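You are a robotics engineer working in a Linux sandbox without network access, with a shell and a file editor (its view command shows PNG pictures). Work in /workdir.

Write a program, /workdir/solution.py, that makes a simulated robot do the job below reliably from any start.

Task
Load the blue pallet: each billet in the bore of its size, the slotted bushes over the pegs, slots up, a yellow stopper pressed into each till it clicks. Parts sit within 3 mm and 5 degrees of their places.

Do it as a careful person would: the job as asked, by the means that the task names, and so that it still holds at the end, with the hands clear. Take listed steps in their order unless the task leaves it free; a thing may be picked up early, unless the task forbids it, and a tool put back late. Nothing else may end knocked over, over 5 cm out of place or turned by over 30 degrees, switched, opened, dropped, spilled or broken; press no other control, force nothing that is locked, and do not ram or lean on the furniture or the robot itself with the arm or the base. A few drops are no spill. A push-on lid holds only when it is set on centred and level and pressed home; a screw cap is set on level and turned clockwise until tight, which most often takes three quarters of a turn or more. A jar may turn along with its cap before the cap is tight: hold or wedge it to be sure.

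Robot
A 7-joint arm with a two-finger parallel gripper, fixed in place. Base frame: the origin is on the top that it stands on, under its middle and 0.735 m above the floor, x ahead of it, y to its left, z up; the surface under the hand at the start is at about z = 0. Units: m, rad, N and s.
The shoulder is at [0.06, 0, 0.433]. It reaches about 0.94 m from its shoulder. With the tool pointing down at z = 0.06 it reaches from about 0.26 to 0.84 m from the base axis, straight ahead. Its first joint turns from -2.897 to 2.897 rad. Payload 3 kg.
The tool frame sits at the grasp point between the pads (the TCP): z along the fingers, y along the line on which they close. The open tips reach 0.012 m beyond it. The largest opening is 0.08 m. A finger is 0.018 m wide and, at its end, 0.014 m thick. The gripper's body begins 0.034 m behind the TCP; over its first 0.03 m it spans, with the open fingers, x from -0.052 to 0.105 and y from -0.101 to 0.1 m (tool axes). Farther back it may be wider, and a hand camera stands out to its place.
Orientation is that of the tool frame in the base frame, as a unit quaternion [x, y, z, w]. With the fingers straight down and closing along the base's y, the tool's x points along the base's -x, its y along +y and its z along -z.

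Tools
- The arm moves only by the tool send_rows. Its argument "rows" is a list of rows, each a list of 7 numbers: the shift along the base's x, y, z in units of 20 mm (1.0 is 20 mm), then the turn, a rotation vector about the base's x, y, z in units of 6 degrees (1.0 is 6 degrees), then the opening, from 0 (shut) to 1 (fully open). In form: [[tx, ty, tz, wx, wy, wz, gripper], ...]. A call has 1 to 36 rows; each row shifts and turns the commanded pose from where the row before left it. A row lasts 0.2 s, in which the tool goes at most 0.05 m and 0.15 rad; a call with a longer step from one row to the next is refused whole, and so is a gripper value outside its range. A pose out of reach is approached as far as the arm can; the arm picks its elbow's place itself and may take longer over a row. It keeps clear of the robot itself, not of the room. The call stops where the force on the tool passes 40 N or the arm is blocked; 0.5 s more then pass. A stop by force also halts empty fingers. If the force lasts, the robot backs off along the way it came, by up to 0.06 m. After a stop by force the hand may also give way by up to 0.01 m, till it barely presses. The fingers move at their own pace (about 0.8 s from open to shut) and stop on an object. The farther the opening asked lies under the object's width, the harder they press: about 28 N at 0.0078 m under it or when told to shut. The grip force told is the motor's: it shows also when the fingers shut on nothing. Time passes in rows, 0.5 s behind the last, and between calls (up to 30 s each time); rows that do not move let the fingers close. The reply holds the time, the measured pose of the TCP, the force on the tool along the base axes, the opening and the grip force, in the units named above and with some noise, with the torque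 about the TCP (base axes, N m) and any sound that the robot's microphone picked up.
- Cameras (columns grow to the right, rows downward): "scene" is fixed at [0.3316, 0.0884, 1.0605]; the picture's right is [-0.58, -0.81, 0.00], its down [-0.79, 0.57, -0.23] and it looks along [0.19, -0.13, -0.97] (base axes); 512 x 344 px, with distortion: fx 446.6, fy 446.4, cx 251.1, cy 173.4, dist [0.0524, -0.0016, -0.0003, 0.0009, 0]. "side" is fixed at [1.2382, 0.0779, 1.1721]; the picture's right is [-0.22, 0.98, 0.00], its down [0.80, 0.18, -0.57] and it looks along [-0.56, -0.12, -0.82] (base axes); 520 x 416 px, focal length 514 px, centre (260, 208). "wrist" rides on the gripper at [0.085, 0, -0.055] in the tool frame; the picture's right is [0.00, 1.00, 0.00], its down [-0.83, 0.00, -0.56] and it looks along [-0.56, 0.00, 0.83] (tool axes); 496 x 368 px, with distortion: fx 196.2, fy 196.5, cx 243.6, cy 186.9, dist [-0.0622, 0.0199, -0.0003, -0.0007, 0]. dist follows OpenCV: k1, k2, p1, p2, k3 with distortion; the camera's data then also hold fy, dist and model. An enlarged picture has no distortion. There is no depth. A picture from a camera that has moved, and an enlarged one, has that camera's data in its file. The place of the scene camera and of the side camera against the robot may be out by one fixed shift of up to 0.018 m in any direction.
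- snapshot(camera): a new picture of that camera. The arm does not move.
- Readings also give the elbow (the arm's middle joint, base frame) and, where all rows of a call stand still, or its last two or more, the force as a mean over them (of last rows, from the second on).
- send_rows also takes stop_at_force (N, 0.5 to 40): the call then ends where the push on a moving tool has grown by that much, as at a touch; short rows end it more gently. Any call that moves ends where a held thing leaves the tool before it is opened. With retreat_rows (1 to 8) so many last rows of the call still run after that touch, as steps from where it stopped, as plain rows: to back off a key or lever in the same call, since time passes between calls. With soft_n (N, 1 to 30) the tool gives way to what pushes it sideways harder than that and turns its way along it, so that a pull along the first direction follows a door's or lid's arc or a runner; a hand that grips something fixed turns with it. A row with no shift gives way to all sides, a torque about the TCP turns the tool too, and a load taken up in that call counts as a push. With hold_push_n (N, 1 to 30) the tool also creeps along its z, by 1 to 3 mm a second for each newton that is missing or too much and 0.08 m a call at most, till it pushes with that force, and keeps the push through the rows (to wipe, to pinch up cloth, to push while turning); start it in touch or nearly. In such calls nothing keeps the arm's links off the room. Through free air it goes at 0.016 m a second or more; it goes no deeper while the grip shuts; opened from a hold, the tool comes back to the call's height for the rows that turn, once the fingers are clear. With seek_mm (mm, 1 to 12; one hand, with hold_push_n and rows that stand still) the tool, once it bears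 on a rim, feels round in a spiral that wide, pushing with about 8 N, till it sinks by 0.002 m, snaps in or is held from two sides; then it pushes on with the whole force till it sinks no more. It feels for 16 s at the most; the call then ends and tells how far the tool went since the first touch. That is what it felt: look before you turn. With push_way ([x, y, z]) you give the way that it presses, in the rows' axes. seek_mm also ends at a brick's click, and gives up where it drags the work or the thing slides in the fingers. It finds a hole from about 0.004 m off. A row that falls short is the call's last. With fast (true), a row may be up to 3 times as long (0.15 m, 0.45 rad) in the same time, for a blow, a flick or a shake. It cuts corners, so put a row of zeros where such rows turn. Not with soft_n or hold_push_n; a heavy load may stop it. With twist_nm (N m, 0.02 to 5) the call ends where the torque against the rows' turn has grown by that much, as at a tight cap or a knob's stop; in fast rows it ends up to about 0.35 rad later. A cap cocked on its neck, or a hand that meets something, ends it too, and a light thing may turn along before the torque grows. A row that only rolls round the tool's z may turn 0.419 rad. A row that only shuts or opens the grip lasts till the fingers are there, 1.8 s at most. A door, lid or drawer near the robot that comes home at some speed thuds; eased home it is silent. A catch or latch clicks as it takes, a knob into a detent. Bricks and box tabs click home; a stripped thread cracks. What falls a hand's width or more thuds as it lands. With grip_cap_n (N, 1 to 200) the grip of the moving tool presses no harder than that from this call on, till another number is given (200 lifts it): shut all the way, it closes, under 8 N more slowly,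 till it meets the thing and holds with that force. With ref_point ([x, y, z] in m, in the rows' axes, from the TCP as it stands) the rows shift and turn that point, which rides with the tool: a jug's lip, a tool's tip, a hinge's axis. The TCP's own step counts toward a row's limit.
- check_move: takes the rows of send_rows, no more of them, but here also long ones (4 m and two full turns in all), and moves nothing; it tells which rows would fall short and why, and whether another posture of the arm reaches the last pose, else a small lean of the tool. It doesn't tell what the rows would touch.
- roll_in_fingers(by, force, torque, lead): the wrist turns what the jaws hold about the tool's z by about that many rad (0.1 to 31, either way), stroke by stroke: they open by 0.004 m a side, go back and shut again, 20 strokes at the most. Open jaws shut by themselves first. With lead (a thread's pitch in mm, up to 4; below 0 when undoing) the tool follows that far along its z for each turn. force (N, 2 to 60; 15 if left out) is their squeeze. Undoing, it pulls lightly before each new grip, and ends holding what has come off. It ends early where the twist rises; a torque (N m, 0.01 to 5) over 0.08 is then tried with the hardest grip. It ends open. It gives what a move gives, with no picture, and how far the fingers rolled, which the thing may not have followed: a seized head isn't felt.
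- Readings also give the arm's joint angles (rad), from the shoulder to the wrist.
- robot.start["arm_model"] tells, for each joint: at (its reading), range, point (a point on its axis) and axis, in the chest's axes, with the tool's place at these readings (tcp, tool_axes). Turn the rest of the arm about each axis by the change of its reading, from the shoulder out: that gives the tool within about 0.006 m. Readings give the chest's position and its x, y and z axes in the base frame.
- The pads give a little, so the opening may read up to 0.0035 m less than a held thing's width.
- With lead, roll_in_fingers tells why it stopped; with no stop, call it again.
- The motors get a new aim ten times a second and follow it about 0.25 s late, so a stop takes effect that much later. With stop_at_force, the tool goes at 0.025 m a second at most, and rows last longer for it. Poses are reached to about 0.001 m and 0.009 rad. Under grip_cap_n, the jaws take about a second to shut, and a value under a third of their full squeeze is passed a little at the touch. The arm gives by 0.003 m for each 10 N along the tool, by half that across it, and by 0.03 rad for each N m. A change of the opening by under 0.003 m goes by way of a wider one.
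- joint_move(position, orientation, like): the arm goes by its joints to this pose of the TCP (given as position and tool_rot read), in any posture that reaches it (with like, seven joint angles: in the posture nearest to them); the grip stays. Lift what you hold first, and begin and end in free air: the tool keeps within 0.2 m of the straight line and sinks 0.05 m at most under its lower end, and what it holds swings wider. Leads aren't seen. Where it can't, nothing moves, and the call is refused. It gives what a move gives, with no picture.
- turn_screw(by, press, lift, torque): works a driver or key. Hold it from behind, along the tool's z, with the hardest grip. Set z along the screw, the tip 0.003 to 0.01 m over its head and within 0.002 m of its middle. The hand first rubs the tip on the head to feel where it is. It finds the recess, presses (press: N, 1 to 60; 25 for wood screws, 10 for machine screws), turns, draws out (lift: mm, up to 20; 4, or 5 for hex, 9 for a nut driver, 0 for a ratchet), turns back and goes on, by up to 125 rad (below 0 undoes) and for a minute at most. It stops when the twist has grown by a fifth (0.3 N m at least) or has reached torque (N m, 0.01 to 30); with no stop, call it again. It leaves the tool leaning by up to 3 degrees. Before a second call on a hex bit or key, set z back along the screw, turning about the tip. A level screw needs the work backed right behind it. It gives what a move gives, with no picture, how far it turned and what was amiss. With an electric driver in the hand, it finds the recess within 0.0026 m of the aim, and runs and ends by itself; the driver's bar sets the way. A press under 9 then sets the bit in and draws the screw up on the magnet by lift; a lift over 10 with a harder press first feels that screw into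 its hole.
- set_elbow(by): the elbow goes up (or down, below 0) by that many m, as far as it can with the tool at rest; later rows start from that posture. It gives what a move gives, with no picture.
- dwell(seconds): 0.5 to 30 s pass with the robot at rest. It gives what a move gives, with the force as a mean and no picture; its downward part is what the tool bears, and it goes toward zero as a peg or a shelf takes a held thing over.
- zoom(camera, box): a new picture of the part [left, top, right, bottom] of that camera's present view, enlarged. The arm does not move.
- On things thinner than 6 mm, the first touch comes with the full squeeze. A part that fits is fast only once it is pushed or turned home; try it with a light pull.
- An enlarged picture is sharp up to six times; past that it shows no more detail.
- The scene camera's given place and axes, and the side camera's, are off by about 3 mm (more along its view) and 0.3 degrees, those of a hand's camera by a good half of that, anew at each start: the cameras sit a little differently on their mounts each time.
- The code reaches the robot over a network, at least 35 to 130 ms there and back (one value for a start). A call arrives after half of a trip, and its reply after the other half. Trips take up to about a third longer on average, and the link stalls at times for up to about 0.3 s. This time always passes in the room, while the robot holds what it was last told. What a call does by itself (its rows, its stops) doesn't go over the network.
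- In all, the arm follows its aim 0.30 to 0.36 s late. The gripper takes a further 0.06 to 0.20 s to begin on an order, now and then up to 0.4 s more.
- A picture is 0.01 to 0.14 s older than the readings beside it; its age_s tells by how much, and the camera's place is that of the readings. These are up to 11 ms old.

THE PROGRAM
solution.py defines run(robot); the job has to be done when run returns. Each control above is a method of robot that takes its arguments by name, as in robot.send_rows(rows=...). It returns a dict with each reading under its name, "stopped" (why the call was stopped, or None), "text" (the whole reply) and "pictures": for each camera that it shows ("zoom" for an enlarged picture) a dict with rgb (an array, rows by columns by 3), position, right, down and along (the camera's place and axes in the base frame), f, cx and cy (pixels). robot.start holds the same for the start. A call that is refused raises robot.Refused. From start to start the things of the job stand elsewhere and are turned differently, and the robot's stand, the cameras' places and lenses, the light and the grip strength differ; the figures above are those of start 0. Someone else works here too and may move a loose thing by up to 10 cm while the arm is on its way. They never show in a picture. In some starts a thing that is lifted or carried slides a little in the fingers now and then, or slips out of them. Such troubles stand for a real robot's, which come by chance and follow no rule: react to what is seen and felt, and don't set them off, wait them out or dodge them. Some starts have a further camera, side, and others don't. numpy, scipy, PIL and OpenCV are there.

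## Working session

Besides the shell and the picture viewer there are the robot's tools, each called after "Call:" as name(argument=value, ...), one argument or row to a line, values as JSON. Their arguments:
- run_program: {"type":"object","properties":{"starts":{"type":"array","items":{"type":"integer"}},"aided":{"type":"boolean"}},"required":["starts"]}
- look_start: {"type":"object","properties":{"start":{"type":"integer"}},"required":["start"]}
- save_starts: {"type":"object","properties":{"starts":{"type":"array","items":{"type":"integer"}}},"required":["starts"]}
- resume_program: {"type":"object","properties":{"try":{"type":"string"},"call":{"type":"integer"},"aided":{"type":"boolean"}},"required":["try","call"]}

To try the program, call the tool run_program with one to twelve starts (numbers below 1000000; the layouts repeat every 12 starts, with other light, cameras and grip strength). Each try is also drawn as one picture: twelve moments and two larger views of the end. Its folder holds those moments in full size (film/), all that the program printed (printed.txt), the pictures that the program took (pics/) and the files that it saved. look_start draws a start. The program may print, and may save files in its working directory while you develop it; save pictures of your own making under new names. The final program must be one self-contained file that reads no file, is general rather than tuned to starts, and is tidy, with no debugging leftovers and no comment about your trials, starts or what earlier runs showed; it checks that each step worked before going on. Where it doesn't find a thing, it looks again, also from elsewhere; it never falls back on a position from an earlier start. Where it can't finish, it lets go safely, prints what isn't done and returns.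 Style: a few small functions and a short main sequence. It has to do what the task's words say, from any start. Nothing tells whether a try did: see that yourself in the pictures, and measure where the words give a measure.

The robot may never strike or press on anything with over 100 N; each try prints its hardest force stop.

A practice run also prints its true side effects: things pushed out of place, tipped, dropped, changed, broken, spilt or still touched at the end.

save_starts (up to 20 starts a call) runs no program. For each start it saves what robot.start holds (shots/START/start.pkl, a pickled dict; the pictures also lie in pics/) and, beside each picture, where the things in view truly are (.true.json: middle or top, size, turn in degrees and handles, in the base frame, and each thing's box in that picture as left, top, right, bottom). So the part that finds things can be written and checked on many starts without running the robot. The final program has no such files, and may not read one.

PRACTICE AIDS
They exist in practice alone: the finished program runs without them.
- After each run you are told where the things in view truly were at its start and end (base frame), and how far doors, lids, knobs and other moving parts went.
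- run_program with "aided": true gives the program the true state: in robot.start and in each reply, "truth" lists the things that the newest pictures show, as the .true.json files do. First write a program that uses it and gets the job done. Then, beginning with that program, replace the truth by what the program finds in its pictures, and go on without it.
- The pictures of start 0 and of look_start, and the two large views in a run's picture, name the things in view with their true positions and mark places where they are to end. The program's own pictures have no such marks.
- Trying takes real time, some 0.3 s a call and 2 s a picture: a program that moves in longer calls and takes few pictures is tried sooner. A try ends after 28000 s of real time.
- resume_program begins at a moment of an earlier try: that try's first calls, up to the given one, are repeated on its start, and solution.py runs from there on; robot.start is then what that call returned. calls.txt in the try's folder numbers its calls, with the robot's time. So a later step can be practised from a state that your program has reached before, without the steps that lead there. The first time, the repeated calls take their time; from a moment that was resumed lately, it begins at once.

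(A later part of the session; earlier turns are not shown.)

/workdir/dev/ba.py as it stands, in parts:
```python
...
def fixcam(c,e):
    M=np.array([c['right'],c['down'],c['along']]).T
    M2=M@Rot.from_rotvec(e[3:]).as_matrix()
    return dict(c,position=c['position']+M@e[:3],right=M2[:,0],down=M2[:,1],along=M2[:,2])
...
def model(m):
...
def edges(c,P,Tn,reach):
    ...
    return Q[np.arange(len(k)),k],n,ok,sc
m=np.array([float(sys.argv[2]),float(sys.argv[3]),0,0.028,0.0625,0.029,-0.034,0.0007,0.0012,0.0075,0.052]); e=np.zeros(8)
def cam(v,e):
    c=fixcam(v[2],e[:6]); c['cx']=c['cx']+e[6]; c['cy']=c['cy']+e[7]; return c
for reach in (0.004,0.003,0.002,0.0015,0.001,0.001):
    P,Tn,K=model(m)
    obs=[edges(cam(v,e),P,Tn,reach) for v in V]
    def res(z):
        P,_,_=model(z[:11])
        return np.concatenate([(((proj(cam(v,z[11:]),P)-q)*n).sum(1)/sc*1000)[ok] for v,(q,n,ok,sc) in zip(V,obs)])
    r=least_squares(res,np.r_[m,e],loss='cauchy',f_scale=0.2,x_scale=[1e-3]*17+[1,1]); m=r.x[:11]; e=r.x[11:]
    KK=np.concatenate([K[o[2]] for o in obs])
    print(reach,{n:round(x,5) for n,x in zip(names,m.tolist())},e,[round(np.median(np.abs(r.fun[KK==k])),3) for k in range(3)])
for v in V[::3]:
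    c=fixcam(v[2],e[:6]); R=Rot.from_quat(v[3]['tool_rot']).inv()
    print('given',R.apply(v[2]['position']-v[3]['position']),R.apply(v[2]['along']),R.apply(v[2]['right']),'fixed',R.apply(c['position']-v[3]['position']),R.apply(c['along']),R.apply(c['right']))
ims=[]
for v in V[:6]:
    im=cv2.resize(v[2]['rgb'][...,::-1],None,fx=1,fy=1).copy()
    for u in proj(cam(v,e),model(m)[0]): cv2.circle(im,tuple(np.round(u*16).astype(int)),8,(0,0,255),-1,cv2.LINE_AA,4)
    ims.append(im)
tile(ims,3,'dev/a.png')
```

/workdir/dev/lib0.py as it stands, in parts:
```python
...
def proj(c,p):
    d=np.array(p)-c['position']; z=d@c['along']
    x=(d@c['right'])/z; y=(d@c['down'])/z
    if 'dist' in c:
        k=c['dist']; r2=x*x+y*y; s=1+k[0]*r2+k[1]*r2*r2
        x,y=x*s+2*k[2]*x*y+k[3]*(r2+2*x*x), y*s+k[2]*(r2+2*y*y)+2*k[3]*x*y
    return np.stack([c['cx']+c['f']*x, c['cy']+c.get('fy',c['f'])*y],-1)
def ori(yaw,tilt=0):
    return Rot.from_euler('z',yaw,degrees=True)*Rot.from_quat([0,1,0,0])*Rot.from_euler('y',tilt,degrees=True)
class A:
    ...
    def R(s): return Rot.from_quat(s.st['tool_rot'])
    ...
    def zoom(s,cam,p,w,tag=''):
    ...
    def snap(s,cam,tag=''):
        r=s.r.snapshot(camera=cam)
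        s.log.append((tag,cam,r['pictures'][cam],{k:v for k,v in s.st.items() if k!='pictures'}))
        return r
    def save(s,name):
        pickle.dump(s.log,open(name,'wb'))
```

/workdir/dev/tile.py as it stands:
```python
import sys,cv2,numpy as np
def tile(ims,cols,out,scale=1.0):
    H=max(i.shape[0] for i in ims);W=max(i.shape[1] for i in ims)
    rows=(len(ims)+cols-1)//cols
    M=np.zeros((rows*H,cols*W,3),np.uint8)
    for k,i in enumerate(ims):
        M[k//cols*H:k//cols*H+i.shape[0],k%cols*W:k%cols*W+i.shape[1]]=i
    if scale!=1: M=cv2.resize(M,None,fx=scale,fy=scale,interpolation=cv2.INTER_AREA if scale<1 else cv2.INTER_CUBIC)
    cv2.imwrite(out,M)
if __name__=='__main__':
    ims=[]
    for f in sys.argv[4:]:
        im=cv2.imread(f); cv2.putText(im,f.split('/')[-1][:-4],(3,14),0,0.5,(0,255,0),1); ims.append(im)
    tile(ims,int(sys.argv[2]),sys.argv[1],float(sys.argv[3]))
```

Call:
run_program(
  starts=[2,4,11],
)

```text
start 2: the program ran to its end; ended at 32 s after 22 calls; force stops 0; side effects: none; picture: runs/007_start2/film.png
truly, at the start (base frame, m): thirty five millimetre billet middle [0.908, 0.039, 0.025], turned -1.0 degrees; thirty millimetre billet middle [0.803, -0.108, 0.025], turned -6.0 degrees; twenty five millimetre billet middle [0.728, -0.026, 0.025], turned 103.0 degrees; twenty millimetre billet middle [0.709, -0.081, 0.025], turned -167.0 degrees; slotted bush middle [0.464, -0.16, 0.025], turned 78.0 degrees; slotted bush middle [0.322, -0.287, 0.025], turned 53.0 degrees; slotted bush middle [0.298, -0.043, 0.025], turned 157.0 degrees; slotted bush middle [0.533, 0.076, 0.025], turned 81.0 degrees; bush stopper middle [0.713, 0.059, 0.013], turned -95.0 degrees; bush stopper middle [0.525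, -0.144, 0.013], turned 40.0 degrees; bush stopper middle [0.376, -0.125, 0.013], turned -118.0 degrees; bush stopper middle [0.564, -0.237, 0.013], turned -13.0 degrees; parts pallet middle [0.54, -0.025, 0.026], turned -180.0 degrees
truly, at the end (base frame, m): thirty five millimetre billet middle [0.908, 0.039, 0.025], turned -1.0 degrees; thirty millimetre billet middle [0.803, -0.108, 0.025], turned -6.0 degrees; twenty five millimetre billet middle [0.728, -0.026, 0.025], turned 103.0 degrees; twenty millimetre billet middle [0.709, -0.081, 0.025], turned -167.0 degrees; slotted bush middle [0.464, -0.16, 0.025], turned 78.0 degrees; slotted bush middle [0.322, -0.287, 0.025], turned 53.0 degrees; slotted bush middle [0.298, -0.043, 0.025], turned 157.0 degrees; slotted bush middle [0.533, 0.076, 0.025], turned 81.0 degrees; bush stopper middle [0.713, 0.059, 0.013], turned -95.0 degrees; bush stopper middle [0.525, -0.144, 0.013], turned 40.0 degrees; bush stopper middle [0.376, -0.125, 0.013], turned -118.0 degrees; bush stopper middle [0.564, -0.237, 0.013], turned -13.0 degrees; parts pallet middle [0.54, -0.025, 0.026], turned -180.0 degrees; bore plug middle [0.435, -0.265, 0.018], turned 90.0 degrees; bore plug middle [0.4, -0.245, 0.018], turned 90.0 degrees; pulse button middle [0.492, -0.355, 0.075], slid to -0.0 (shut 0.0, open 0.004)
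truly, parts that move: pulse button slides from 0 (shut) to 4 (open) mm: -0 at the start, -0 to -0 on the way, -0 at the end
go [ 0.545  -0.025   0.1582] err [ 0.2 -0.9 -0.9] 0.11 deg None [0.028, 0.37, -0.07, 2.429, 0.075, 0.344, -0.108] [-0.5, -0.3, 1.0] 0.0797
go [ 0.4493 -0.025   0.2333] err [1.6 0.7 0.8] 0.29 deg None [0.003, -0.068, -0.045, 2.908, 0.103, 0.045, -0.145] [-0.4, 0.7, -0.2] 0.0797
go [ 0.5484 -0.0728  0.1488] err [-0.1  1.9 -0.8] 0.24 deg None [-0.096, 0.449, -0.099, 2.271, 0.635, 0.651, 0.653] [0.9, -0.2, 0.6] 0.0797
go [0.5243 0.0643 0.2333] err [-1.3 -1.2  0.2] 0.35 deg None [0.654, 0.148, -0.469, 2.496, -0.386, 0.548, 1.925] [-0.1, -0.7, 0.8] 0.0797
go [ 0.5885 -0.025   0.1488] err [-0.6  0.8  1.3] 0.14 deg None [0.049, 0.574, -0.093, 2.002, 0.047, 0.916, -0.072] [-0.6, 0.1, -0.5] 0.0797
go [ 0.54   -0.02    0.1582] err [ 2.1 -2.8 -0.7] 0.30 deg None [-0.278, 0.372, 0.195, 2.438, -0.218, 0.344, -1.463] [-0.1, 0.1, -0.1] 0.0797
go [0.54   0.0173 0.2485] err [ 0.5  1.1 -2. ] 0.16 deg None [0.035, 0.152, 0.077, 2.409, -0.574, 0.709, -0.997] [-0.1, -0.2, 0.4] 0.0797
go [ 0.54   -0.0986  0.1884] err [-1.9 -0.5  0.1] 0.33 deg None [-0.531, 0.333, 0.257, 2.347, 0.436, 0.62, -2.229] [0.6, -0.3, 0.3] 0.0797
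go [ 0.5351 -0.0241  0.1582] err [ 0.6 -0.4  1.5] 0.51 deg None [-0.358, 0.361, 0.264, 2.452, -0.255, 0.358, -2.836] [-0.1, 0.4, -0.2] 0.0797
go [ 0.4984 -0.0177  0.2485] err [ 0.4  0.2 -0. ] 0.42 deg None [-0.246, 0.009, 0.084, 2.765, -0.691, 0.017, -2.44] [-0.1, 0.4, -0.9] 0.0797
go [ 0.5679 -0.0299  0.1551] err [-0.7  1.4  0.1] 0.31 deg None [-0.264, 0.489, 0.194, 2.162, -0.093, 0.759, -2.972] [0.3, -0.2, 0.4] 0.0797

start 4: the program ran to its end; ended at 30 s after 22 calls; force stops 0; side effects: none; picture: runs/007_start4/film.png
truly, at the start (base frame, m): thirty five millimetre billet middle [0.907, -0.024, 0.025], turned -174.0 degrees; thirty millimetre billet middle [0.767, -0.194, 0.025], turned -174.0 degrees; twenty five millimetre billet middle [0.717, -0.125, 0.025], turned -92.0 degrees; twenty millimetre billet middle [0.618, 0.074, 0.025], turned -155.0 degrees; slotted bush middle [0.262, -0.12, 0.025], turned 5.0 degrees; slotted bush middle [0.343, -0.208, 0.025], turned -92.0 degrees; slotted bush middle [0.529, -0.196, 0.025], turned 179.0 degrees; slotted bush middle [0.523, -0.251, 0.025], turned 178.0 degrees; bush stopper middle [0.592, -0.184, 0.013], turned 37.0 degrees; bush stopper middle [0.748, 0.023, 0.013], turned 21.0 degrees; bush stopper middle [0.353, -0.076, 0.013], turned -98.0 degrees; bush stopper middle [0.248, -0.023, 0.013], turned -24.0 degrees; parts pallet middle [0.54, -0.025, 0.026], turned -180.0 degrees; bore plug middle [0.4, -0.245, 0.018], turned 90.0 degrees; bore plug middle [0.435, -0.265, 0.018], turned 90.0 degrees; pulse button middle [0.492, -0.355, 0.075], slid to -0.0 (shut 0.0, open 0.004)
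truly, at the end (base frame, m): thirty five millimetre billet middle [0.907, -0.024, 0.025], turned -174.0 degrees; thirty millimetre billet middle [0.767, -0.194, 0.025], turned -174.0 degrees; twenty five millimetre billet middle [0.717, -0.125, 0.025], turned -92.0 degrees; twenty millimetre billet middle [0.618, 0.074, 0.025], turned -155.0 degrees; slotted bush middle [0.262, -0.12, 0.025], turned 5.0 degrees; slotted bush middle [0.343, -0.208, 0.025], turned -92.0 degrees; slotted bush middle [0.529, -0.196, 0.025], turned 179.0 degrees; slotted bush middle [0.523, -0.251, 0.025], turned 178.0 degrees; bush stopper middle [0.592, -0.184, 0.013], turned 37.0 degrees; bush stopper middle [0.748, 0.023, 0.013], turned 21.0 degrees; bush stopper middle [0.353, -0.076, 0.013], turned -98.0 degrees; bush stopper middle [0.248, -0.023, 0.013], turned -24.0 degrees; parts pallet middle [0.54, -0.025, 0.026], turned -180.0 degrees; bore plug middle [0.435, -0.265, 0.018], turned 90.0 degrees; bore plug middle [0.4, -0.245, 0.018], turned 90.0 degrees; pulse button middle [0.492, -0.355, 0.075], slid to -0.0 (shut 0.0, open 0.004)
truly, parts that move: pulse button slides from 0 (shut) to 4 (open) mm: -0 at the start, -0 to -0 on the way, -0 at the end
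go [ 0.545  -0.025   0.1582] err [-0.1 -0.9  0.5] 0.00 deg None [0.272, 0.384, -0.281, 2.423, 0.297, 0.363, -0.267] [-0.6, 1.3, 0.3] 0.08
go [ 0.4493 -0.025   0.2333] err [ 1.   1.1 -1.1] 0.34 deg None [0.279, -0.065, -0.363, 2.908, -0.054, 0.038, -0.035] [-0.1, 0.0, -0.2] 0.08
go [ 0.5484 -0.0728  0.1488] err [-1.7  1.   0.6] 0.60 deg None [0.213, 0.482, -0.403, 2.26, 0.819, 0.731, 0.541] [0.5, 0.3, 0.0] 0.08
go [0.5243 0.0643 0.2333] err [ 0.  -0.6  0.8] 0.37 deg None [1.15, 0.23, -0.939, 2.499, -0.15, 0.527, 1.752] [0.6, 0.4, 0.6] 0.08
go [ 0.5885 -0.025   0.1488] err [-0.6 -1.  -0.8] 0.12 deg None [0.272, 0.607, -0.323, 1.995, 0.213, 0.93, -0.187] [0.8, 0.5, 0.3] 0.08
go [ 0.54   -0.02    0.1582] err [0.6 0.4 0.1] 0.36 deg None [-0.016, 0.358, -0.021, 2.443, 0.023, 0.346, -1.632] [0.5, 0.1, -0.1] 0.08
go [0.54   0.0173 0.2485] err [ 2.   0.8 -0.7] 0.33 deg None [0.356, 0.152, -0.246, 2.416, -0.503, 0.677, -1.051] [-0.7, 0.6, 0.3] 0.08
go [ 0.54   -0.0986  0.1884] err [-2.6 -1.   1.3] 0.33 deg None [-0.229, 0.319, -0.038, 2.339, 0.583, 0.663, -2.337] [-0.5, -0.5, 0.2] 0.08
go [ 0.5351 -0.0241  0.1582] err [ 0.6  0.1 -0.8] 0.36 deg None [-0.04, 0.351, -0.009, 2.461, -0.005, 0.33, -3.011] [0.6, -0.1, 0.6] 0.08
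go [ 0.4984 -0.0177  0.2485] err [ 0.9  0.5 -0.8] 0.44 deg None [0.117, 0.009, -0.258, 2.779, -0.552, 0.007, -2.553] [-0.1, 0.5, -1.0] 0.08
go [ 0.5679 -0.0299  0.1551] err [ 0.1  0.8 -0.3] 0.25 deg None [0.002, 0.485, -0.061, 2.154, 0.079, 0.768, -3.091] [-0.4, -0.1, 0.3] 0.08

start 11: the program ran to its end; ended at 31 s after 22 calls; force stops 0; side effects: none; picture: runs/007_start11/film.png
truly, at the start (base frame, m): thirty five millimetre billet middle [0.798, -0.08, 0.025], turned -173.0 degrees; thirty millimetre billet middle [0.747, 0.028, 0.025], turned 105.0 degrees; twenty five millimetre billet middle [0.595, -0.251, 0.025], turned 119.0 degrees; twenty millimetre billet middle [0.506, 0.071, 0.025], turned 0.0 degrees; slotted bush middle [0.719, -0.057, 0.025], turned 105.0 degrees; slotted bush middle [0.295, -0.209, 0.025], turned 37.0 degrees; slotted bush middle [0.641, 0.076, 0.025], turned -39.0 degrees; slotted bush middle [0.25, -0.029, 0.025], turned 170.0 degrees; bush stopper middle [0.646, -0.141, 0.013], turned -111.0 degrees; bush stopper middle [0.741, -0.122, 0.013], turned 117.0 degrees; bush stopper middle [0.526, -0.195, 0.013], turned 37.0 degrees; bush stopper middle [0.336, -0.024, 0.013], turned 75.0 degrees; parts pallet middle [0.54, -0.025, 0.026], turned 180.0 degrees
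truly, at the end (base frame, m): thirty five millimetre billet middle [0.798, -0.08, 0.025], turned -173.0 degrees; thirty millimetre billet middle [0.747, 0.028, 0.025], turned 105.0 degrees; twenty five millimetre billet middle [0.595, -0.251, 0.025], turned 119.0 degrees; twenty millimetre billet middle [0.506, 0.071, 0.025], turned 0.0 degrees; slotted bush middle [0.719, -0.057, 0.025], turned 105.0 degrees; slotted bush middle [0.295, -0.209, 0.025], turned 37.0 degrees; slotted bush middle [0.641, 0.076, 0.025], turned -39.0 degrees; slotted bush middle [0.25, -0.029, 0.025], turned 170.0 degrees; bush stopper middle [0.646, -0.141, 0.013], turned -111.0 degrees; bush stopper middle [0.741, -0.122, 0.013], turned 117.0 degrees; bush stopper middle [0.526, -0.195, 0.013], turned 37.0 degrees; bush stopper middle [0.336, -0.024, 0.013], turned 75.0 degrees; parts pallet middle [0.54, -0.025, 0.026], turned 180.0 degrees; bore plug middle [0.435, -0.265, 0.018], turned 90.0 degrees; bore plug middle [0.4, -0.245, 0.018], turned 90.0 degrees; pulse button middle [0.492, -0.355, 0.075], slid to -0.0 (shut 0.0, open 0.004)
truly, parts that move: pulse button slides from 0 (shut) to 4 (open) mm: -0 at the start, -0 to -0 on the way, -0 at the end
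go [ 0.545  -0.025   0.1582] err [-2.4 -0.4  2.9] 0.00 deg None [0.113, 0.358, -0.145, 2.438, 0.147, 0.353, -0.159] [0.2, -0.2, -0.7] 0.0802
go [ 0.4493 -0.025   0.2333] err [ 3.4 -1.7 -2.3] 0.21 deg None [0.099, -0.052, -0.148, 2.899, 0.112, 0.035, -0.162] [0.0, 0.2, -0.3] 0.0802
go [ 0.5484 -0.0728  0.1488] err [-2.2  2.6 -1.1] 0.47 deg None [-0.003, 0.452, -0.187, 2.274, 0.688, 0.665, 0.62] [-1.0, 1.5, 0.9] 0.0802
go [0.5243 0.0643 0.2333] err [ 0.  -0.8 -0.1] 0.45 deg None [0.759, 0.162, -0.571, 2.496, -0.33, 0.539, 1.88] [0.2, -0.1, 0.5] 0.0802
go [ 0.5885 -0.025   0.1488] err [ 1.  -0.2  0.9] 0.17 deg None [0.129, 0.585, -0.176, 1.995, 0.105, 0.922, -0.112] [0.5, -0.2, 0.0] 0.0802
go [ 0.54   -0.02    0.1582] err [-0.1  0.  -0.5] 0.36 deg None [-0.195, 0.361, 0.133, 2.447, -0.143, 0.34, -1.513] [0.1, -0.7, -1.2] 0.0802
go [0.54   0.0173 0.2485] err [ 0.7  0.2 -0. ] 0.56 deg None [0.124, 0.143, -0.017, 2.417, -0.546, 0.688, -1.019] [0.0, -0.1, 0.7] 0.0802
go [ 0.54   -0.0986  0.1884] err [0.7 0.2 0.6] 0.31 deg None [-0.431, 0.332, 0.161, 2.335, 0.49, 0.641, -2.269] [0.3, -0.2, -0.2] 0.0802
go [ 0.5351 -0.0241  0.1582] err [-0.9  1.7 -0.6] 0.35 deg None [-0.253, 0.356, 0.175, 2.464, -0.202, 0.328, -2.868] [0.2, -0.1, -0.3] 0.0802
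go [ 0.4984 -0.0177  0.2485] err [1.  0.5 0.7] 0.19 deg None [-0.15, 0.003, 0.007, 2.775, -0.572, 0.016, -2.536] [0.3, 0.0, 0.9] 0.0802
go [ 0.5679 -0.0299  0.1551] err [-1.3 -1.6 -0.3] 0.24 deg None [-0.215, 0.483, 0.141, 2.166, -0.061, 0.752, -2.998] [0.2, 0.4, 0.1] 0.0802
```

```bash
cd /workdir; python3 - <<'E'
import re
s=open('dev/ba.py').read()
head=s[:s.index("m=np.array([float(sys.argv[2])")]
open('dev/ba2.py','w').write(head+'''
def cam(v,e):
    c=fixcam(v[2],e[:6]); c['cx']=c['cx']-.5; c['cy']=c['cy']-.5
    B=Rot.from_rotvec(e[6:9])
    for k in ('right','down','along'): c[k]=B.apply(c[k])
    return c
off=np.mean([v[2]['position']-v[3]['position']-Rot.from_quat(v[3]['tool_rot']).apply([.085,0,-.055]) for v in V],0)
A=np.vstack([np.hstack([np.eye(3),Rot.from_quat(v[3]['tool_rot']).as_matrix()]) for v in V]); b=np.concatenate([v[2]['position']-v[3]['position'] for v in V])
x=np.linalg.lstsq(A,b,rcond=None)[0]; print('base shift, tool offset',x*1000,'rms',np.std(A@x-b)*1000)
for mode,w in (('none',[1e3]*9),('tool',[1]*6+[1e3]*3),('base',[1e3]*6+[1]*3),('both',[1]*9)):
  m=np.array([float(sys.argv[2]),float(sys.argv[3]),0,0.028,0.062,0.03,-0.033,0.0007,0.0017,0.0076,0.052]); e=np.zeros(9)
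  for reach in (0.003,0.002,0.001,0.001):
    P,Tn,K=model(m)
    obs=[edges(cam(v,e),P,Tn,reach) for v in V]
    def res(z):
        P,_,_=model(z[:11])
        return np.concatenate([(((proj(cam(v,z[11:]),P)-q)*n).sum(1)/sc*1000)[ok] for v,(q,n,ok,sc) in zip(V,obs)]+[z[11:]*30*w])
    r=least_squares(res,np.r_[m,e],loss='soft_l1',f_scale=0.1,x_scale=1e-3); m=r.x[:11]; e=r.x[11:]
    KK=np.concatenate([K[o[2]] for o in obs])
  print(mode,np.round(m*1000,2),np.round(e*1000,2),[float(round(np.median(np.abs(r.fun[:-9][KK==k])),3)) for k in range(3)])
''')
E
for s in 2 4 11; do python3 dev/ba2.py runs/007_start$s/d1.pkl 0.54 -0.025; done
```

```text
base shift, tool offset [  0.4764  -1.0534  -0.7024  84.9668  -0.0058 -55.1275] rms 0.11310325875048974
none [540.57 -25.86   3.25  27.52  62.1   29.66 -33.13   0.81   1.74   7.69  50.92] [-0.29 -0.35  4.29  0.18 -0.   -0.    0.    0.   -0.  ] [0.16, 0.281, 0.193]
tool [540.57 -25.82   3.73  26.85  61.89  29.55 -33.07   0.75   1.24   7.67  50.79] [-0.35 -0.    5.15  2.52  0.29 -0.16  0.    0.   -0.  ] [0.147, 0.291, 0.153]
base [540.35 -25.6    2.07  27.35  62.09  29.6  -33.16   0.81   1.63   7.67  50.68] [-0.2  -0.49  4.49  0.01 -0.    0.    1.09  0.77 -1.3 ] [0.147, 0.294, 0.161]
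both [540.41 -25.53   1.58  26.73  61.9   29.47 -33.12   0.78   1.15   7.66  50.57] [-0.3  -0.16  5.26  2.19  0.22  0.89  1.18  0.55 -1.22] [0.106, 0.287, 0.149]
base shift, tool offset [ -1.0068   0.163   -0.6277  85.0787  -0.0475 -55.053 ] rms 0.14588194635791402
none [539.04 -24.79  -0.68  27.05  62.02  29.73 -33.05   0.67   1.63   7.74  50.64] [-1.78  0.33 -0.    0.   -0.   -0.    0.37  0.    0.01] [0.189, 0.324, 0.227]
tool [539.05 -24.85  -4.88  27.1   62.    29.78 -32.98   0.64   1.58   7.73  50.89] [-1.32  1.05 -0.01  2.52 -2.62  3.62  0.18 -0.    0.01] [0.17, 0.306, 0.206]
base [538.91 -24.46   1.06  27.04  62.03  29.71 -33.08   0.7    1.7    7.74  50.59] [-1.91  0.31 -0.    0.   -0.   -0.    1.67  0.45  1.69] [0.147, 0.308, 0.216]
both [539.03 -24.54  -0.22  27.02  61.98  29.72 -33.03   0.66   1.54   7.72  50.82] [-1.53  0.97  0.1   2.35 -1.8   1.01  1.29  0.05  1.94] [0.143, 0.297, 0.205]
base shift, tool offset [  0.7274  -0.833   -0.5925  85.0924  -0.0292 -54.9491] rms 0.15216791977487495
none [540.71 -25.77   0.42  27.15  62.07  30.02 -32.95   1.77  -0.44   7.66  50.66] [ 0.88  1.19  1.22 -1.72  0.    0.   -0.   -0.    0.01] [0.144, 0.121, 0.189]
tool [540.69 -25.76  -0.51  27.14  62.06  30.01 -32.95   1.76  -0.45   7.65  50.58] [ 0.76  0.84  1.23 -3.09  0.24  1.06 -0.   -0.    0.  ] [0.108, 0.11, 0.194]
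base [540.75 -25.84   1.61  27.18  62.07  30.03 -32.95   1.78  -0.43   7.67  50.7 ] [ 0.78  1.22  1.17 -1.7   0.    0.   -0.3  -0.2   1.27] [0.143, 0.108, 0.183]
both [540.72 -25.78   1.94  27.15  62.05  30.   -32.95   1.77  -0.46   7.65  50.59] [ 0.67  0.85  1.24 -3.05  0.54 -0.23 -0.11 -0.1   1.13] [0.109, 0.102, 0.189]
```

```bash
cd /workdir; cat > dev/lib1.py <<'E'
LOG=open('log.txt','w')
def log(*a): print(*a,file=LOG,flush=True)
class B(A):
    def __init__(s,robot):
        super().__init__(robot); s.cp=s.p; s.cR=s.R
    def go(s,p=None,R=None,g=None,step=0.04,still=1,**kw):
        p=s.cp if p is None else np.array(p); R=s.cR if R is None else R
        if g is not None: s.g=g
        d=p-s.cp; w=(R*s.cR.inv()).as_rotvec()
        n=int(max(1,np.ceil(np.linalg.norm(d)/step),np.ceil(np.linalg.norm(w)/0.14)))
        rows=[[*(d/n/0.02),*(np.degrees(w)/n/6),s.g]]*n+[[0]*6+[s.g]]*still
        rows=[[float(x) for x in r] for r in rows]
        s.st=s.r.send_rows(rows=rows,**kw)
        s.cp,s.cR=p,R
        if s.st['stopped']: s.cp=s.p
        s.rep('go',p,R)
        return s.st
    def rep(s,t,p,R):
        ex={k:v for k,v in s.st.items() if k not in ('stopped','text','time','position','tool_rot','contact_force','moment','width','finger_force','joint angles','elbow','chest position','chest axes','truth','pictures',"joints allow a turn about the tool's z of")}
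        log(t,s.st['time'],np.round(p,4),'err',np.round((s.p-p)*1000,1),np.round(np.degrees((s.R*R.inv()).as_rotvec()),1),s.st['stopped'],s.st['contact_force'],s.st['width'],s.st['finger_force'],ex)
    def dwell(s,t):
        s.st=s.r.dwell(seconds=t); s.rep('dwell',s.cp,s.cR)
E
cat dev/lib0.py dev/lib1.py > solution.py; cat >> solution.py <<'E'
def pick(a,p,z,w,yaw):
    a.go((*p,0.12),ori(yaw),g=(w+0.016)/0.08); a.dwell(0.5); a.dwell(0.5)
    a.go((*p,z+0.03),still=0)
    a.go((*p,z),stop_at_force=5)
    a.snap('wrist','pre')
    a.go(g=0,still=0)
    a.go((*p,0.13))
def hand(a,tag):
    a.snap('wrist',tag)
    r=a.r.zoom(camera='wrist',box=[160,180,330,306]); a.log.append((tag,'wrist',r['pictures']['zoom'],{k:v for k,v in a.st.items() if k!='pictures'}))
def run(robot):
    a=B(robot)
    a.go((0.5,0,0.2))
    pick(a,(0.709,-0.081),0.038,0.02,0)
    t=(0.54-0.093,0.005)
    a.go((*t,0.13)); a.go((*t,0.08),still=3); hand(a,'b20')
    a.go((*t,0.04),stop_at_force=6,step=0.01); a.dwell(0.5)
    a.go(g=0.4,still=0); a.go((*t,0.13))
    pick(a,(0.464,-0.16),0.038,0.03,0)
    t=(0.54-0.031,-0.058)
    a.go((*t,0.13)); a.go((*t,0.102),still=3); hand(a,'bush')
    a.go((*t,0.06),stop_at_force=6,step=0.01); a.dwell(0.5)
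    a.go(g=0.5,still=0); a.go((*t,0.13))
    pick(a,(0.525,-0.144),0.0255,0.014,0)
    a.go((*t,0.13)); a.go((*t,0.114),still=3); hand(a,'stopper')
    a.zoom('side',a.p,40,'side')
    a.go((*t,0.08),stop_at_force=6,step=0.005); a.dwell(0.5)
    a.zoom('side',a.p,40,'side')
    for i in range(5):
        a.go(a.cp-(0,0,0.015),stop_at_force=6,step=0.002); a.dwell(0.5)
        if 'click' in a.st['text']: break
    a.zoom('side',a.p,40,'side')
    a.go(g=0.4,still=0); a.go((*t,0.16)); hand(a,'after')
    a.save('d2.pkl')
    print([(t['name'],t['centre'],t.get('foot_top_z')) for t in a.r.snapshot(camera='side')['truth'] if t['centre'][2]>0.026])
E
```

```text
(no output)
```

Call:
run_program(
  starts=[2],
  aided=true,
)

```text
start 2: the program ran to its end; ended at 74 s after 65 calls; force stops 0; side effects: none; picture: runs/008_start2/film.png
truly, at the start (base frame, m): thirty five millimetre billet middle [0.908, 0.039, 0.025], turned -1.0 degrees; thirty millimetre billet middle [0.803, -0.108, 0.025], turned -6.0 degrees; twenty five millimetre billet middle [0.728, -0.026, 0.025], turned 103.0 degrees; twenty millimetre billet middle [0.709, -0.081, 0.025], turned -167.0 degrees; slotted bush middle [0.464, -0.16, 0.025], turned 78.0 degrees; slotted bush middle [0.322, -0.287, 0.025], turned 53.0 degrees; slotted bush middle [0.298, -0.043, 0.025], turned 157.0 degrees; slotted bush middle [0.533, 0.076, 0.025], turned 81.0 degrees; bush stopper middle [0.713, 0.059, 0.013], turned -95.0 degrees; bush stopper middle [0.525, -0.144, 0.013], turned 40.0 degrees; bush stopper middle [0.376, -0.125, 0.013], turned -118.0 degrees; bush stopper middle [0.564, -0.237, 0.013], turned -13.0 degrees; parts pallet middle [0.54, -0.025, 0.026], turned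 -180.0 degrees
truly, at the end (base frame, m): thirty five millimetre billet middle [0.908, 0.039, 0.025], turned -1.0 degrees; thirty millimetre billet middle [0.803, -0.108, 0.025], turned -6.0 degrees; twenty five millimetre billet middle [0.728, -0.026, 0.025], turned 103.0 degrees; twenty millimetre billet middle [0.447, 0.005, 0.033], turned -172.0 degrees; slotted bush middle [0.509, -0.058, 0.053], turned 75.0 degrees; slotted bush middle [0.322, -0.287, 0.025], turned 53.0 degrees; slotted bush middle [0.298, -0.043, 0.025], turned 157.0 degrees; slotted bush middle [0.533, 0.076, 0.025], turned 81.0 degrees; bush stopper middle [0.713, 0.059, 0.013], turned -95.0 degrees; bush stopper middle [0.525, -0.144, 0.013], turned 40.0 degrees; bush stopper middle [0.376, -0.125, 0.013], turned -118.0 degrees; bush stopper middle [0.564, -0.237, 0.013], turned -13.0 degrees; parts pallet middle [0.54, -0.025, 0.026], turned -180.0 degrees; bore plug middle [0.4, -0.245, 0.018], turned 90.0 degrees; bore plug middle [0.435, -0.265, 0.018], turned 90.0 degrees; pulse button middle [0.492, -0.355, 0.075], slid to -0.0 (shut 0.0, open 0.004)
truly, parts that move: pulse button slides from 0 (shut) to 4 (open) mm: -0 at the start, -0 to -0 on the way, -0 at the end
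[('twenty millimetre billet', [0.447, 0.005, 0.033], [0.008, 0.058]), ('slotted bush', [0.509, -0.058, 0.053], [0.028, 0.078]), ('pulse button', [0.492, -0.355, 0.075], None)]
```

```bash
cd /workdir; d=$(ls -d runs/* | tail -1); cat $d/log.txt; python3 dev/tile.py dev/a.png 5 0.7 $(ls $d/pics/*.png | grep -v 000_)
```

```text
go 1.8 [0.5 0.  0.2] err [-1.5 -2.9 -1.1] [0. 0. 0.] None [-0.5, -0.3, 1.0] 0.0797 0.0 {}
go 3.9 [ 0.709 -0.081  0.12 ] err [ 1.3 -2.   3. ] [0.  0.  0.1] None [0.0, 0.4, 0.0] 0.0364 0.1 {}
dwell 5.0 [ 0.709 -0.081  0.12 ] err [ 1.4 -1.8  3.3] [ 0.  -0.1  0.1] None [0.4, -0.4, 0.7] 0.0364 0.0 {'mean force': [-0.06, -0.09, 0.15]}
dwell 6.2 [ 0.709 -0.081  0.12 ] err [ 1.4 -1.8  3.3] [ 0.  -0.1  0.1] None [0.2, 0.3, -0.6] 0.0364 0.0 {'mean force': [0.06, 0.24, 0.14]}
go 7.3 [ 0.709 -0.081  0.068] err [0.9 0.1 3.5] [0.  0.  0.1] None [1.0, -0.2, 0.7] 0.0364 0.1 {}
go 9.5 [ 0.709 -0.081  0.038] err [ 1.8 -1.2  1.5] [0.  0.  0.1] None [-0.5, -0.7, 0.0] 0.0364 0.1 {}
go 11.0 [ 0.709 -0.081  0.038] err [ 1.8 -1.1  1.5] [ 0.  -0.1  0.1] None [0.0, 1.1, -0.5] 0.0193 36.7 {'mean force': [-0.05, 0.46, 0.22]}
go 12.6 [ 0.709 -0.081  0.13 ] err [-0.2 -0.8  1.8] [0.  0.  0.1] None [-0.2, -1.2, -1.8] 0.0193 37.3 {}
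go 15.0 [0.447 0.005 0.13 ] err [ 2.1 -0.4  2. ] [ 0.  -0.1  0.1] None [-0.1, 0.1, -1.4] 0.0193 36.9 {}
go 16.8 [0.447 0.005 0.08 ] err [ 1.7 -2.1 -2.1] [0.  0.  0.1] None [-0.1, 0.5, -0.9] 0.0193 37.3 {'mean force': [0.42, 0.22, -1.5]}
go 18.7 [0.447 0.005 0.04 ] err [ 1.2 -0.4 25.1] [ 0.2 -0.2  0.1] stopped in row 3: the force on the tool changed by as much as was asked; the commanded pose now lies on the row's line, as far along as the tool got [1.6, 2.4, -2.1] 0.0193 36.9 {'stopped in row 3': "the force on the tool changed by as much as was asked; the commanded pose now lies on the row's line, as far along as the tool got"}
dwell 19.8 [0.4482 0.0046 0.0651] err [ 0.1 -0.6  1.1] [ 0.1 -0.1  0.1] None [1.8, 0.2, 0.5] 0.0193 37.4 {'mean force': [1.34, 1.85, -1.02]}
go 21.0 [0.4482 0.0046 0.0651] err [-0.7 -1.7  0. ] [ 0.  -0.1  0.1] None [-0.3, 0.3, 0.3] 0.0324 0.1 {'mean force': [0.19, 0.06, 0.11]}
go 22.4 [0.447 0.005 0.13 ] err [-1.4  1.2  0.6] [ 0.1 -0.2  0.1] None [0.0, -0.4, -0.2] 0.0324 0.1 {}
go 24.4 [ 0.464 -0.16   0.12 ] err [-1.8 -0.1  3.1] [ 0.1 -0.1  0.1] None [0.5, 0.4, -0.3] 0.0464 0.1 {}
dwell 25.4 [ 0.464 -0.16   0.12 ] err [-1.9  0.1  3. ] [ 0.1 -0.2  0.1] None [0.2, 0.3, -0.6] 0.0464 0.1 {'mean force': [0.22, 0.19, 0.01]}
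dwell 26.6 [ 0.464 -0.16   0.12 ] err [-1.8  0.1  3. ] [ 0.1 -0.2  0.1] None [-0.9, -0.4, -0.6] 0.0464 0.0 {'mean force': [-0.08, 0.15, -0.22]}
go 27.8 [ 0.464 -0.16   0.068] err [-2.1 -0.9  2. ] [ 0.1 -0.1  0.1] None [0.9, -0.3, 0.0] 0.0464 0.0 {}
go 29.9 [ 0.464 -0.16   0.038] err [-1.8 -0.6  1.4] [ 0.  -0.2  0.1] None [0.7, -0.4, -0.7] 0.0464 0.0 {}
go 31.4 [ 0.464 -0.16   0.038] err [-1.9 -0.6  1.4] [ 0.  -0.2  0.1] None [0.2, 0.5, -0.3] 0.0294 36.6 {'mean force': [-0.26, -0.2, 0.31]}
go 33.0 [ 0.464 -0.16   0.13 ] err [-0.6  0.9  2.1] [ 0.1 -0.1  0.1] None [-0.6, -0.6, -0.2] 0.0294 36.9 {}
go 34.6 [ 0.509 -0.058  0.13 ] err [-1.   0.6  2.1] [ 0.1 -0.1  0.1] None [-0.3, 0.6, -1.8] 0.0294 36.5 {}
go 36.2 [ 0.509 -0.058  0.102] err [-2.2  0.2  2.1] [ 0.1 -0.1  0.1] None [-1.0, 0.3, -0.6] 0.0294 36.7 {'mean force': [0.32, -0.15, -1.53]}
go 38.1 [ 0.509 -0.058  0.06 ] err [-0.5  1.3 29.6] [ 0.  -0.2  0.1] stopped in row 3: the force on the tool changed by as much as was asked; the commanded pose now lies on the row's line, as far along as the tool got [0.1, 0.0, -2.1] 0.029 37.1 {'stopped in row 3': "the force on the tool changed by as much as was asked; the commanded pose now lies on the row's line, as far along as the tool got"}
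dwell 39.2 [ 0.5085 -0.0567  0.0896] err [-0.2 -0.1  0.1] [ 0.1 -0.1  0.1] None [0.0, -0.6, -1.1] 0.029 37.2 {'mean force': [-0.17, -0.1, -1.02]}
go 40.4 [ 0.5085 -0.0567  0.0896] err [-0.2 -0.1  0.1] [ 0.1 -0.2  0.1] None [0.8, 0.4, -0.6] 0.0398 0.1 {'mean force': [-0.04, 0.3, -0.11]}
go 41.8 [ 0.509 -0.058  0.13 ] err [ 0.5 -0.6  1.7] [ 0.1 -0.2  0.1] None [0.2, 0.5, -0.5] 0.0398 0.0 {}
go 43.4 [ 0.525 -0.144  0.12 ] err [-1.  -1.5  1.3] [ 0.1 -0.1  0.1] None [0.4, -0.2, 0.0] 0.0298 0.1 {}
dwell 44.5 [ 0.525 -0.144  0.12 ] err [-1.1 -1.6  1.3] [ 0.1 -0.1  0.1] None [-0.1, 0.2, 0.7] 0.0298 0.0 {'mean force': [-0.13, -0.1, 0.01]}
dwell 45.6 [ 0.525 -0.144  0.12 ] err [-1.1 -1.6  1.3] [ 0.1 -0.1  0.1] None [0.1, 0.1, 0.1] 0.0298 0.1 {'mean force': [0.19, -0.05, -0.14]}
go 46.8 [ 0.525  -0.144   0.0555] err [ 2.1 -1.1  1.4] [ 0.  -0.1  0.1] None [-0.5, 0.5, 0.1] 0.0298 0.1 {}
go 48.4 [ 0.525  -0.144   0.0255] err [ 1.6 -0.8 18.2] [ 0.3 -0.1  0.1] stopped in row 1: the force on the tool changed by as much as was asked; the commanded pose now lies on the row's line, as far along as the tool got [1.1, -0.5, 0.0] 0.0298 0.1 {'stopped in row 1': "the force on the tool changed by as much as was asked; the commanded pose now lies on the row's line, as far along as the tool got"}
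go 49.9 [ 0.5266 -0.1448  0.0437] err [-0.1 -0.3  0.3] [ 0.1 -0.1  0.1] None [0.2, 0.6, 0.4] 0.0 28.6 {'mean force': [0.11, -0.09, -0.06]}
go 51.5 [ 0.525 -0.144  0.13 ] err [ 0.2 -1.8  0.2] [ 0.1 -0.1  0.1] None [0.4, 0.5, -0.2] 0.0 28.4 {}
go 53.1 [ 0.509 -0.058  0.13 ] err [-3.  -0.7 -1. ] [ 0.  -0.2  0.1] None [-0.2, 0.0, 0.2] 0.0 29.1 {}
go 54.7 [ 0.509 -0.058  0.114] err [-3.5 -0.4 -0.9] [ 0.1 -0.1  0.1] None [0.3, -0.4, 0.2] 0.0 28.4 {'mean force': [0.18, -0.02, -0.22]}
go 57.1 [ 0.509 -0.058  0.08 ] err [-1.5 -0.4 10.1] [ 0.1 -0.1  0.1] stopped in row 7: the force on the tool changed by as much as was asked; the commanded pose now lies on the row's line, as far along as the tool got [0.1, 0.3, 0.2] 0.0 28.8 {'stopped in row 7': "the force on the tool changed by as much as was asked; the commanded pose now lies on the row's line, as far along as the tool got"}
dwell 58.2 [ 0.5075 -0.0584  0.0901] err [-0.2  0.   0.1] [ 0.1 -0.1  0.1] None [0.3, 0.1, 1.3] 0.0 28.5 {'mean force': [0.19, 0.15, 0.52]}
go 59.6 [ 0.5075 -0.0584  0.0751] err [-0.1  0.1 15.1] [ 0.1 -0.1  0.1] stopped in row 3: the force on the tool changed by as much as was asked; the commanded pose now lies on the row's line, as far along as the tool got [1.3, -0.6, 0.1] 0.0 28.7 {'stopped in row 3': "the force on the tool changed by as much as was asked; the commanded pose now lies on the row's line, as far along as the tool got"}
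dwell 60.7 [ 0.5074 -0.0583  0.0902] err [0.2 0.6 0. ] [ 0.1 -0.1  0.1] None [0.0, 0.3, 0.6] 0.0 29.3 {'mean force': [0.13, 0.03, 0.53]}
go 62.0 [ 0.5074 -0.0583  0.0752] err [ 0.3  0.6 14.9] [ 0.1 -0.1  0.1] stopped in row 3: the force on the tool changed by as much as was asked; the commanded pose now lies on the row's line, as far along as the tool got [0.1, 0.8, -0.1] 0.0 28.1 {'stopped in row 3': "the force on the tool changed by as much as was asked; the commanded pose now lies on the row's line, as far along as the tool got"}
dwell 63.1 [ 0.5077 -0.0577  0.0901] err [0.  0.  0.1] [ 0.1 -0.2  0.1] None [-0.7, -0.1, 0.8] 0.0 28.4 {'mean force': [0.44, -0.26, 0.52]}
go 64.4 [ 0.5077 -0.0577  0.0751] err [ 0.  0. 15.] [ 0.1 -0.1  0.1] stopped in row 3: the force on the tool changed by as much as was asked; the commanded pose now lies on the row's line, as far along as the tool got [0.0, -0.6, 0.1] 0.0 28.6 {'stopped in row 3': "the force on the tool changed by as much as was asked; the commanded pose now lies on the row's line, as far along as the tool got"}
dwell 65.5 [ 0.5077 -0.0577  0.0901] err [0.  0.  0.1] [ 0.1 -0.1  0.1] None [0.1, -0.4, 0.3] 0.0 28.4 {'mean force': [0.04, 0.08, 0.59]}
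go 66.8 [ 0.5077 -0.0577  0.0751] err [ 0.  0. 15.] [ 0.1 -0.1  0.1] stopped in row 3: the force on the tool changed by as much as was asked; the commanded pose now lies on the row's line, as far along as the tool got [-0.3, -0.2, 1.1] 0.0 28.9 {'stopped in row 3': "the force on the tool changed by as much as was asked; the commanded pose now lies on the row's line, as far along as the tool got"}
dwell 67.9 [ 0.5077 -0.0577  0.0901] err [0.  0.  0.1] [ 0.1 -0.1  0.1] None [-0.3, 0.3, 0.6] 0.0 28.4 {'mean force': [0.15, 0.08, 0.3]}
go 69.2 [ 0.5077 -0.0577  0.0751] err [ 0.  0. 15.] [ 0.1 -0.1  0.1] stopped in row 3: the force on the tool changed by as much as was asked; the commanded pose now lies on the row's line, as far along as the tool got [-0.1, 0.5, -0.7] 0.0 28.4 {'stopped in row 3': "the force on the tool changed by as much as was asked; the commanded pose now lies on the row's line, as far along as the tool got"}
dwell 70.3 [ 0.5077 -0.0577  0.0901] err [-0.6 -0.9  0.3] [ 0.1 -0.1  0.1] None [1.0, -0.2, -0.9] 0.0 28.9 {'mean force': [0.15, -0.03, 0.43]}
go 71.8 [ 0.5077 -0.0577  0.0901] err [-0.7 -0.9  0.3] [ 0.1 -0.1  0.1] None [-1.0, 0.1, -0.2] 0.0322 0.1 {'mean force': [0.07, 0.09, 0.4]}
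go 73.2 [ 0.509 -0.058  0.16 ] err [-1.3 -0.6  1.1] [ 0.1 -0.1  0.1] None [0.1, -0.1, -0.1] 0.0322 0.1 {}
```

View /workdir/dev/a.png

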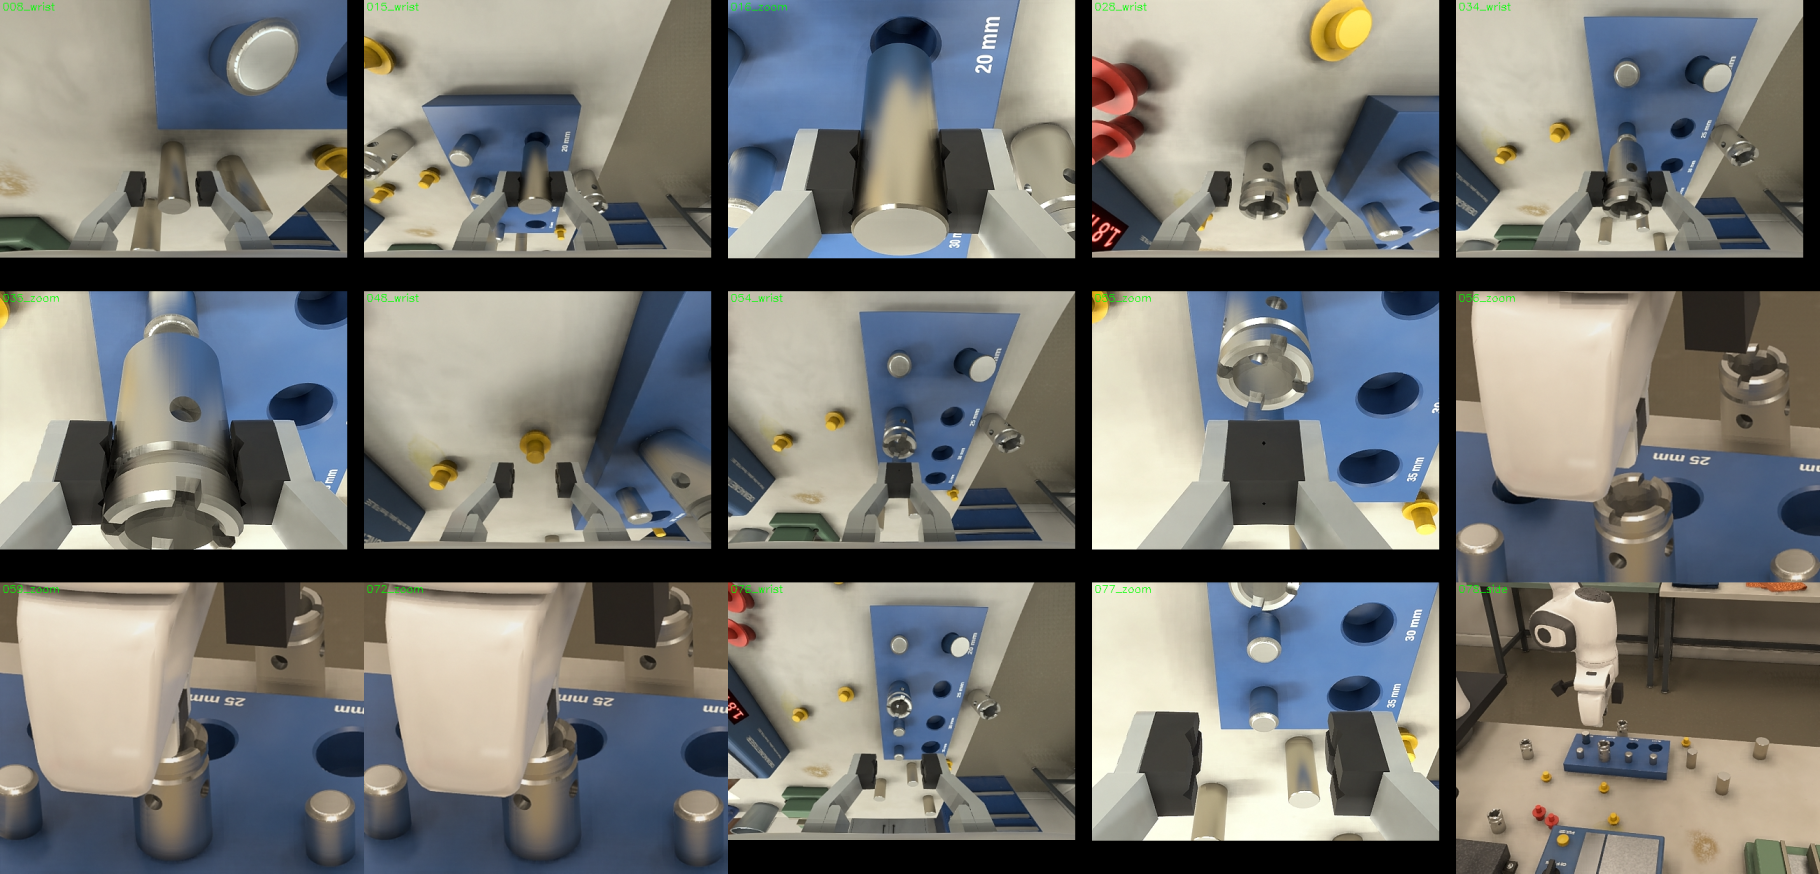

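```bash
cd /workdir; cat dev/lib0.py dev/lib1.py > solution.py; cat >> solution.py <<'E'
def mv(a,d,n,still=0,**kw):
    p0=a.p
    a.st=a.r.send_rows(rows=[[*[float(x) for x in np.array(d)/n/0.02],0,0,0,1]]*n+[[0]*6+[1]]*still,**kw)
    return np.round((a.p-p0-d)*1000,1)
def run(robot):
    a=B(robot)
    T=np.array((0.5,-0.03,0.2))
    for k in range(4):
        T=T+(0.04*(-1)**k,0.03,0)
        out=[]
        for i in range(5):
            mv(a,T-a.p,6 if i==0 else 1,still=0); out.append(np.round((a.p-T)*1000,1).tolist())
        log('servo',out)
    for n,kw in ((1,{}),(3,{}),(10,{}),(30,{}),(3,dict(stop_at_force=8)),(15,dict(stop_at_force=8)),(6,dict(soft_n=2)),(6,dict(soft_n=2,stop_at_force=8))):
        t=a.st['time']
        log(n,kw,[mv(a,(0,0,0.03*(-1)**(i+1)),n,**kw).tolist() for i in range(6)],round((a.st['time']-t)/6,1))
    for d in (0.002,0.005,0.01):
        log(d,[mv(a,(0,0,d*(-1)**(i+1)),1).tolist() for i in range(6)])
    log(a.st['text'])
E
```

```text
(no output)
```

Call:
run_program(
  starts=[2],
)

```text
start 2: the program ran to its end; ended at 172 s after 86 calls; force stops 0; side effects: none; picture: runs/009_start2/film.png
truly, at the start (base frame, m): thirty five millimetre billet middle [0.908, 0.039, 0.025], turned -1.0 degrees; thirty millimetre billet middle [0.803, -0.108, 0.025], turned -6.0 degrees; twenty five millimetre billet middle [0.728, -0.026, 0.025], turned 103.0 degrees; twenty millimetre billet middle [0.709, -0.081, 0.025], turned -167.0 degrees; slotted bush middle [0.464, -0.16, 0.025], turned 78.0 degrees; slotted bush middle [0.322, -0.287, 0.025], turned 53.0 degrees; slotted bush middle [0.298, -0.043, 0.025], turned 157.0 degrees; slotted bush middle [0.533, 0.076, 0.025], turned 81.0 degrees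; bush stopper middle [0.713, 0.059, 0.013], turned -95.0 degrees; bush stopper middle [0.525, -0.144, 0.013], turned 40.0 degrees; bush stopper middle [0.376, -0.125, 0.013], turned -118.0 degrees; bush stopper middle [0.564, -0.237, 0.013], turned -13.0 degrees; parts pallet middle [0.54, -0.025, 0.026], turned -180.0 degrees
truly, at the end (base frame, m): thirty five millimetre billet middle [0.908, 0.039, 0.025], turned -1.0 degrees; thirty millimetre billet middle [0.803, -0.108, 0.025], turned -6.0 degrees; twenty five millimetre billet middle [0.728, -0.026, 0.025], turned 103.0 degrees; twenty millimetre billet middle [0.709, -0.081, 0.025], turned -167.0 degrees; slotted bush middle [0.464, -0.16, 0.025], turned 78.0 degrees; slotted bush middle [0.322, -0.287, 0.025], turned 53.0 degrees; slotted bush middle [0.298, -0.043, 0.025], turned 157.0 degrees; slotted bush middle [0.533, 0.076, 0.025], turned 81.0 degrees; bush stopper middle [0.713, 0.059, 0.013], turned -95.0 degrees; bush stopper middle [0.525, -0.144, 0.013], turned 40.0 degrees; bush stopper middle [0.376, -0.125, 0.013], turned -118.0 degrees; bush stopper middle [0.564, -0.237, 0.013], turned -13.0 degrees; parts pallet middle [0.54, -0.025, 0.026], turned -180.0 degrees; bore plug middle [0.4, -0.245, 0.018], turned 90.0 degrees; bore plug middle [0.435, -0.265, 0.018], turned 90.0 degrees
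truly, parts that move: pulse button slides from 0 (shut) to 4 (open) mm: -0 at the start, -0 to -0 on the way, -0 at the end
```

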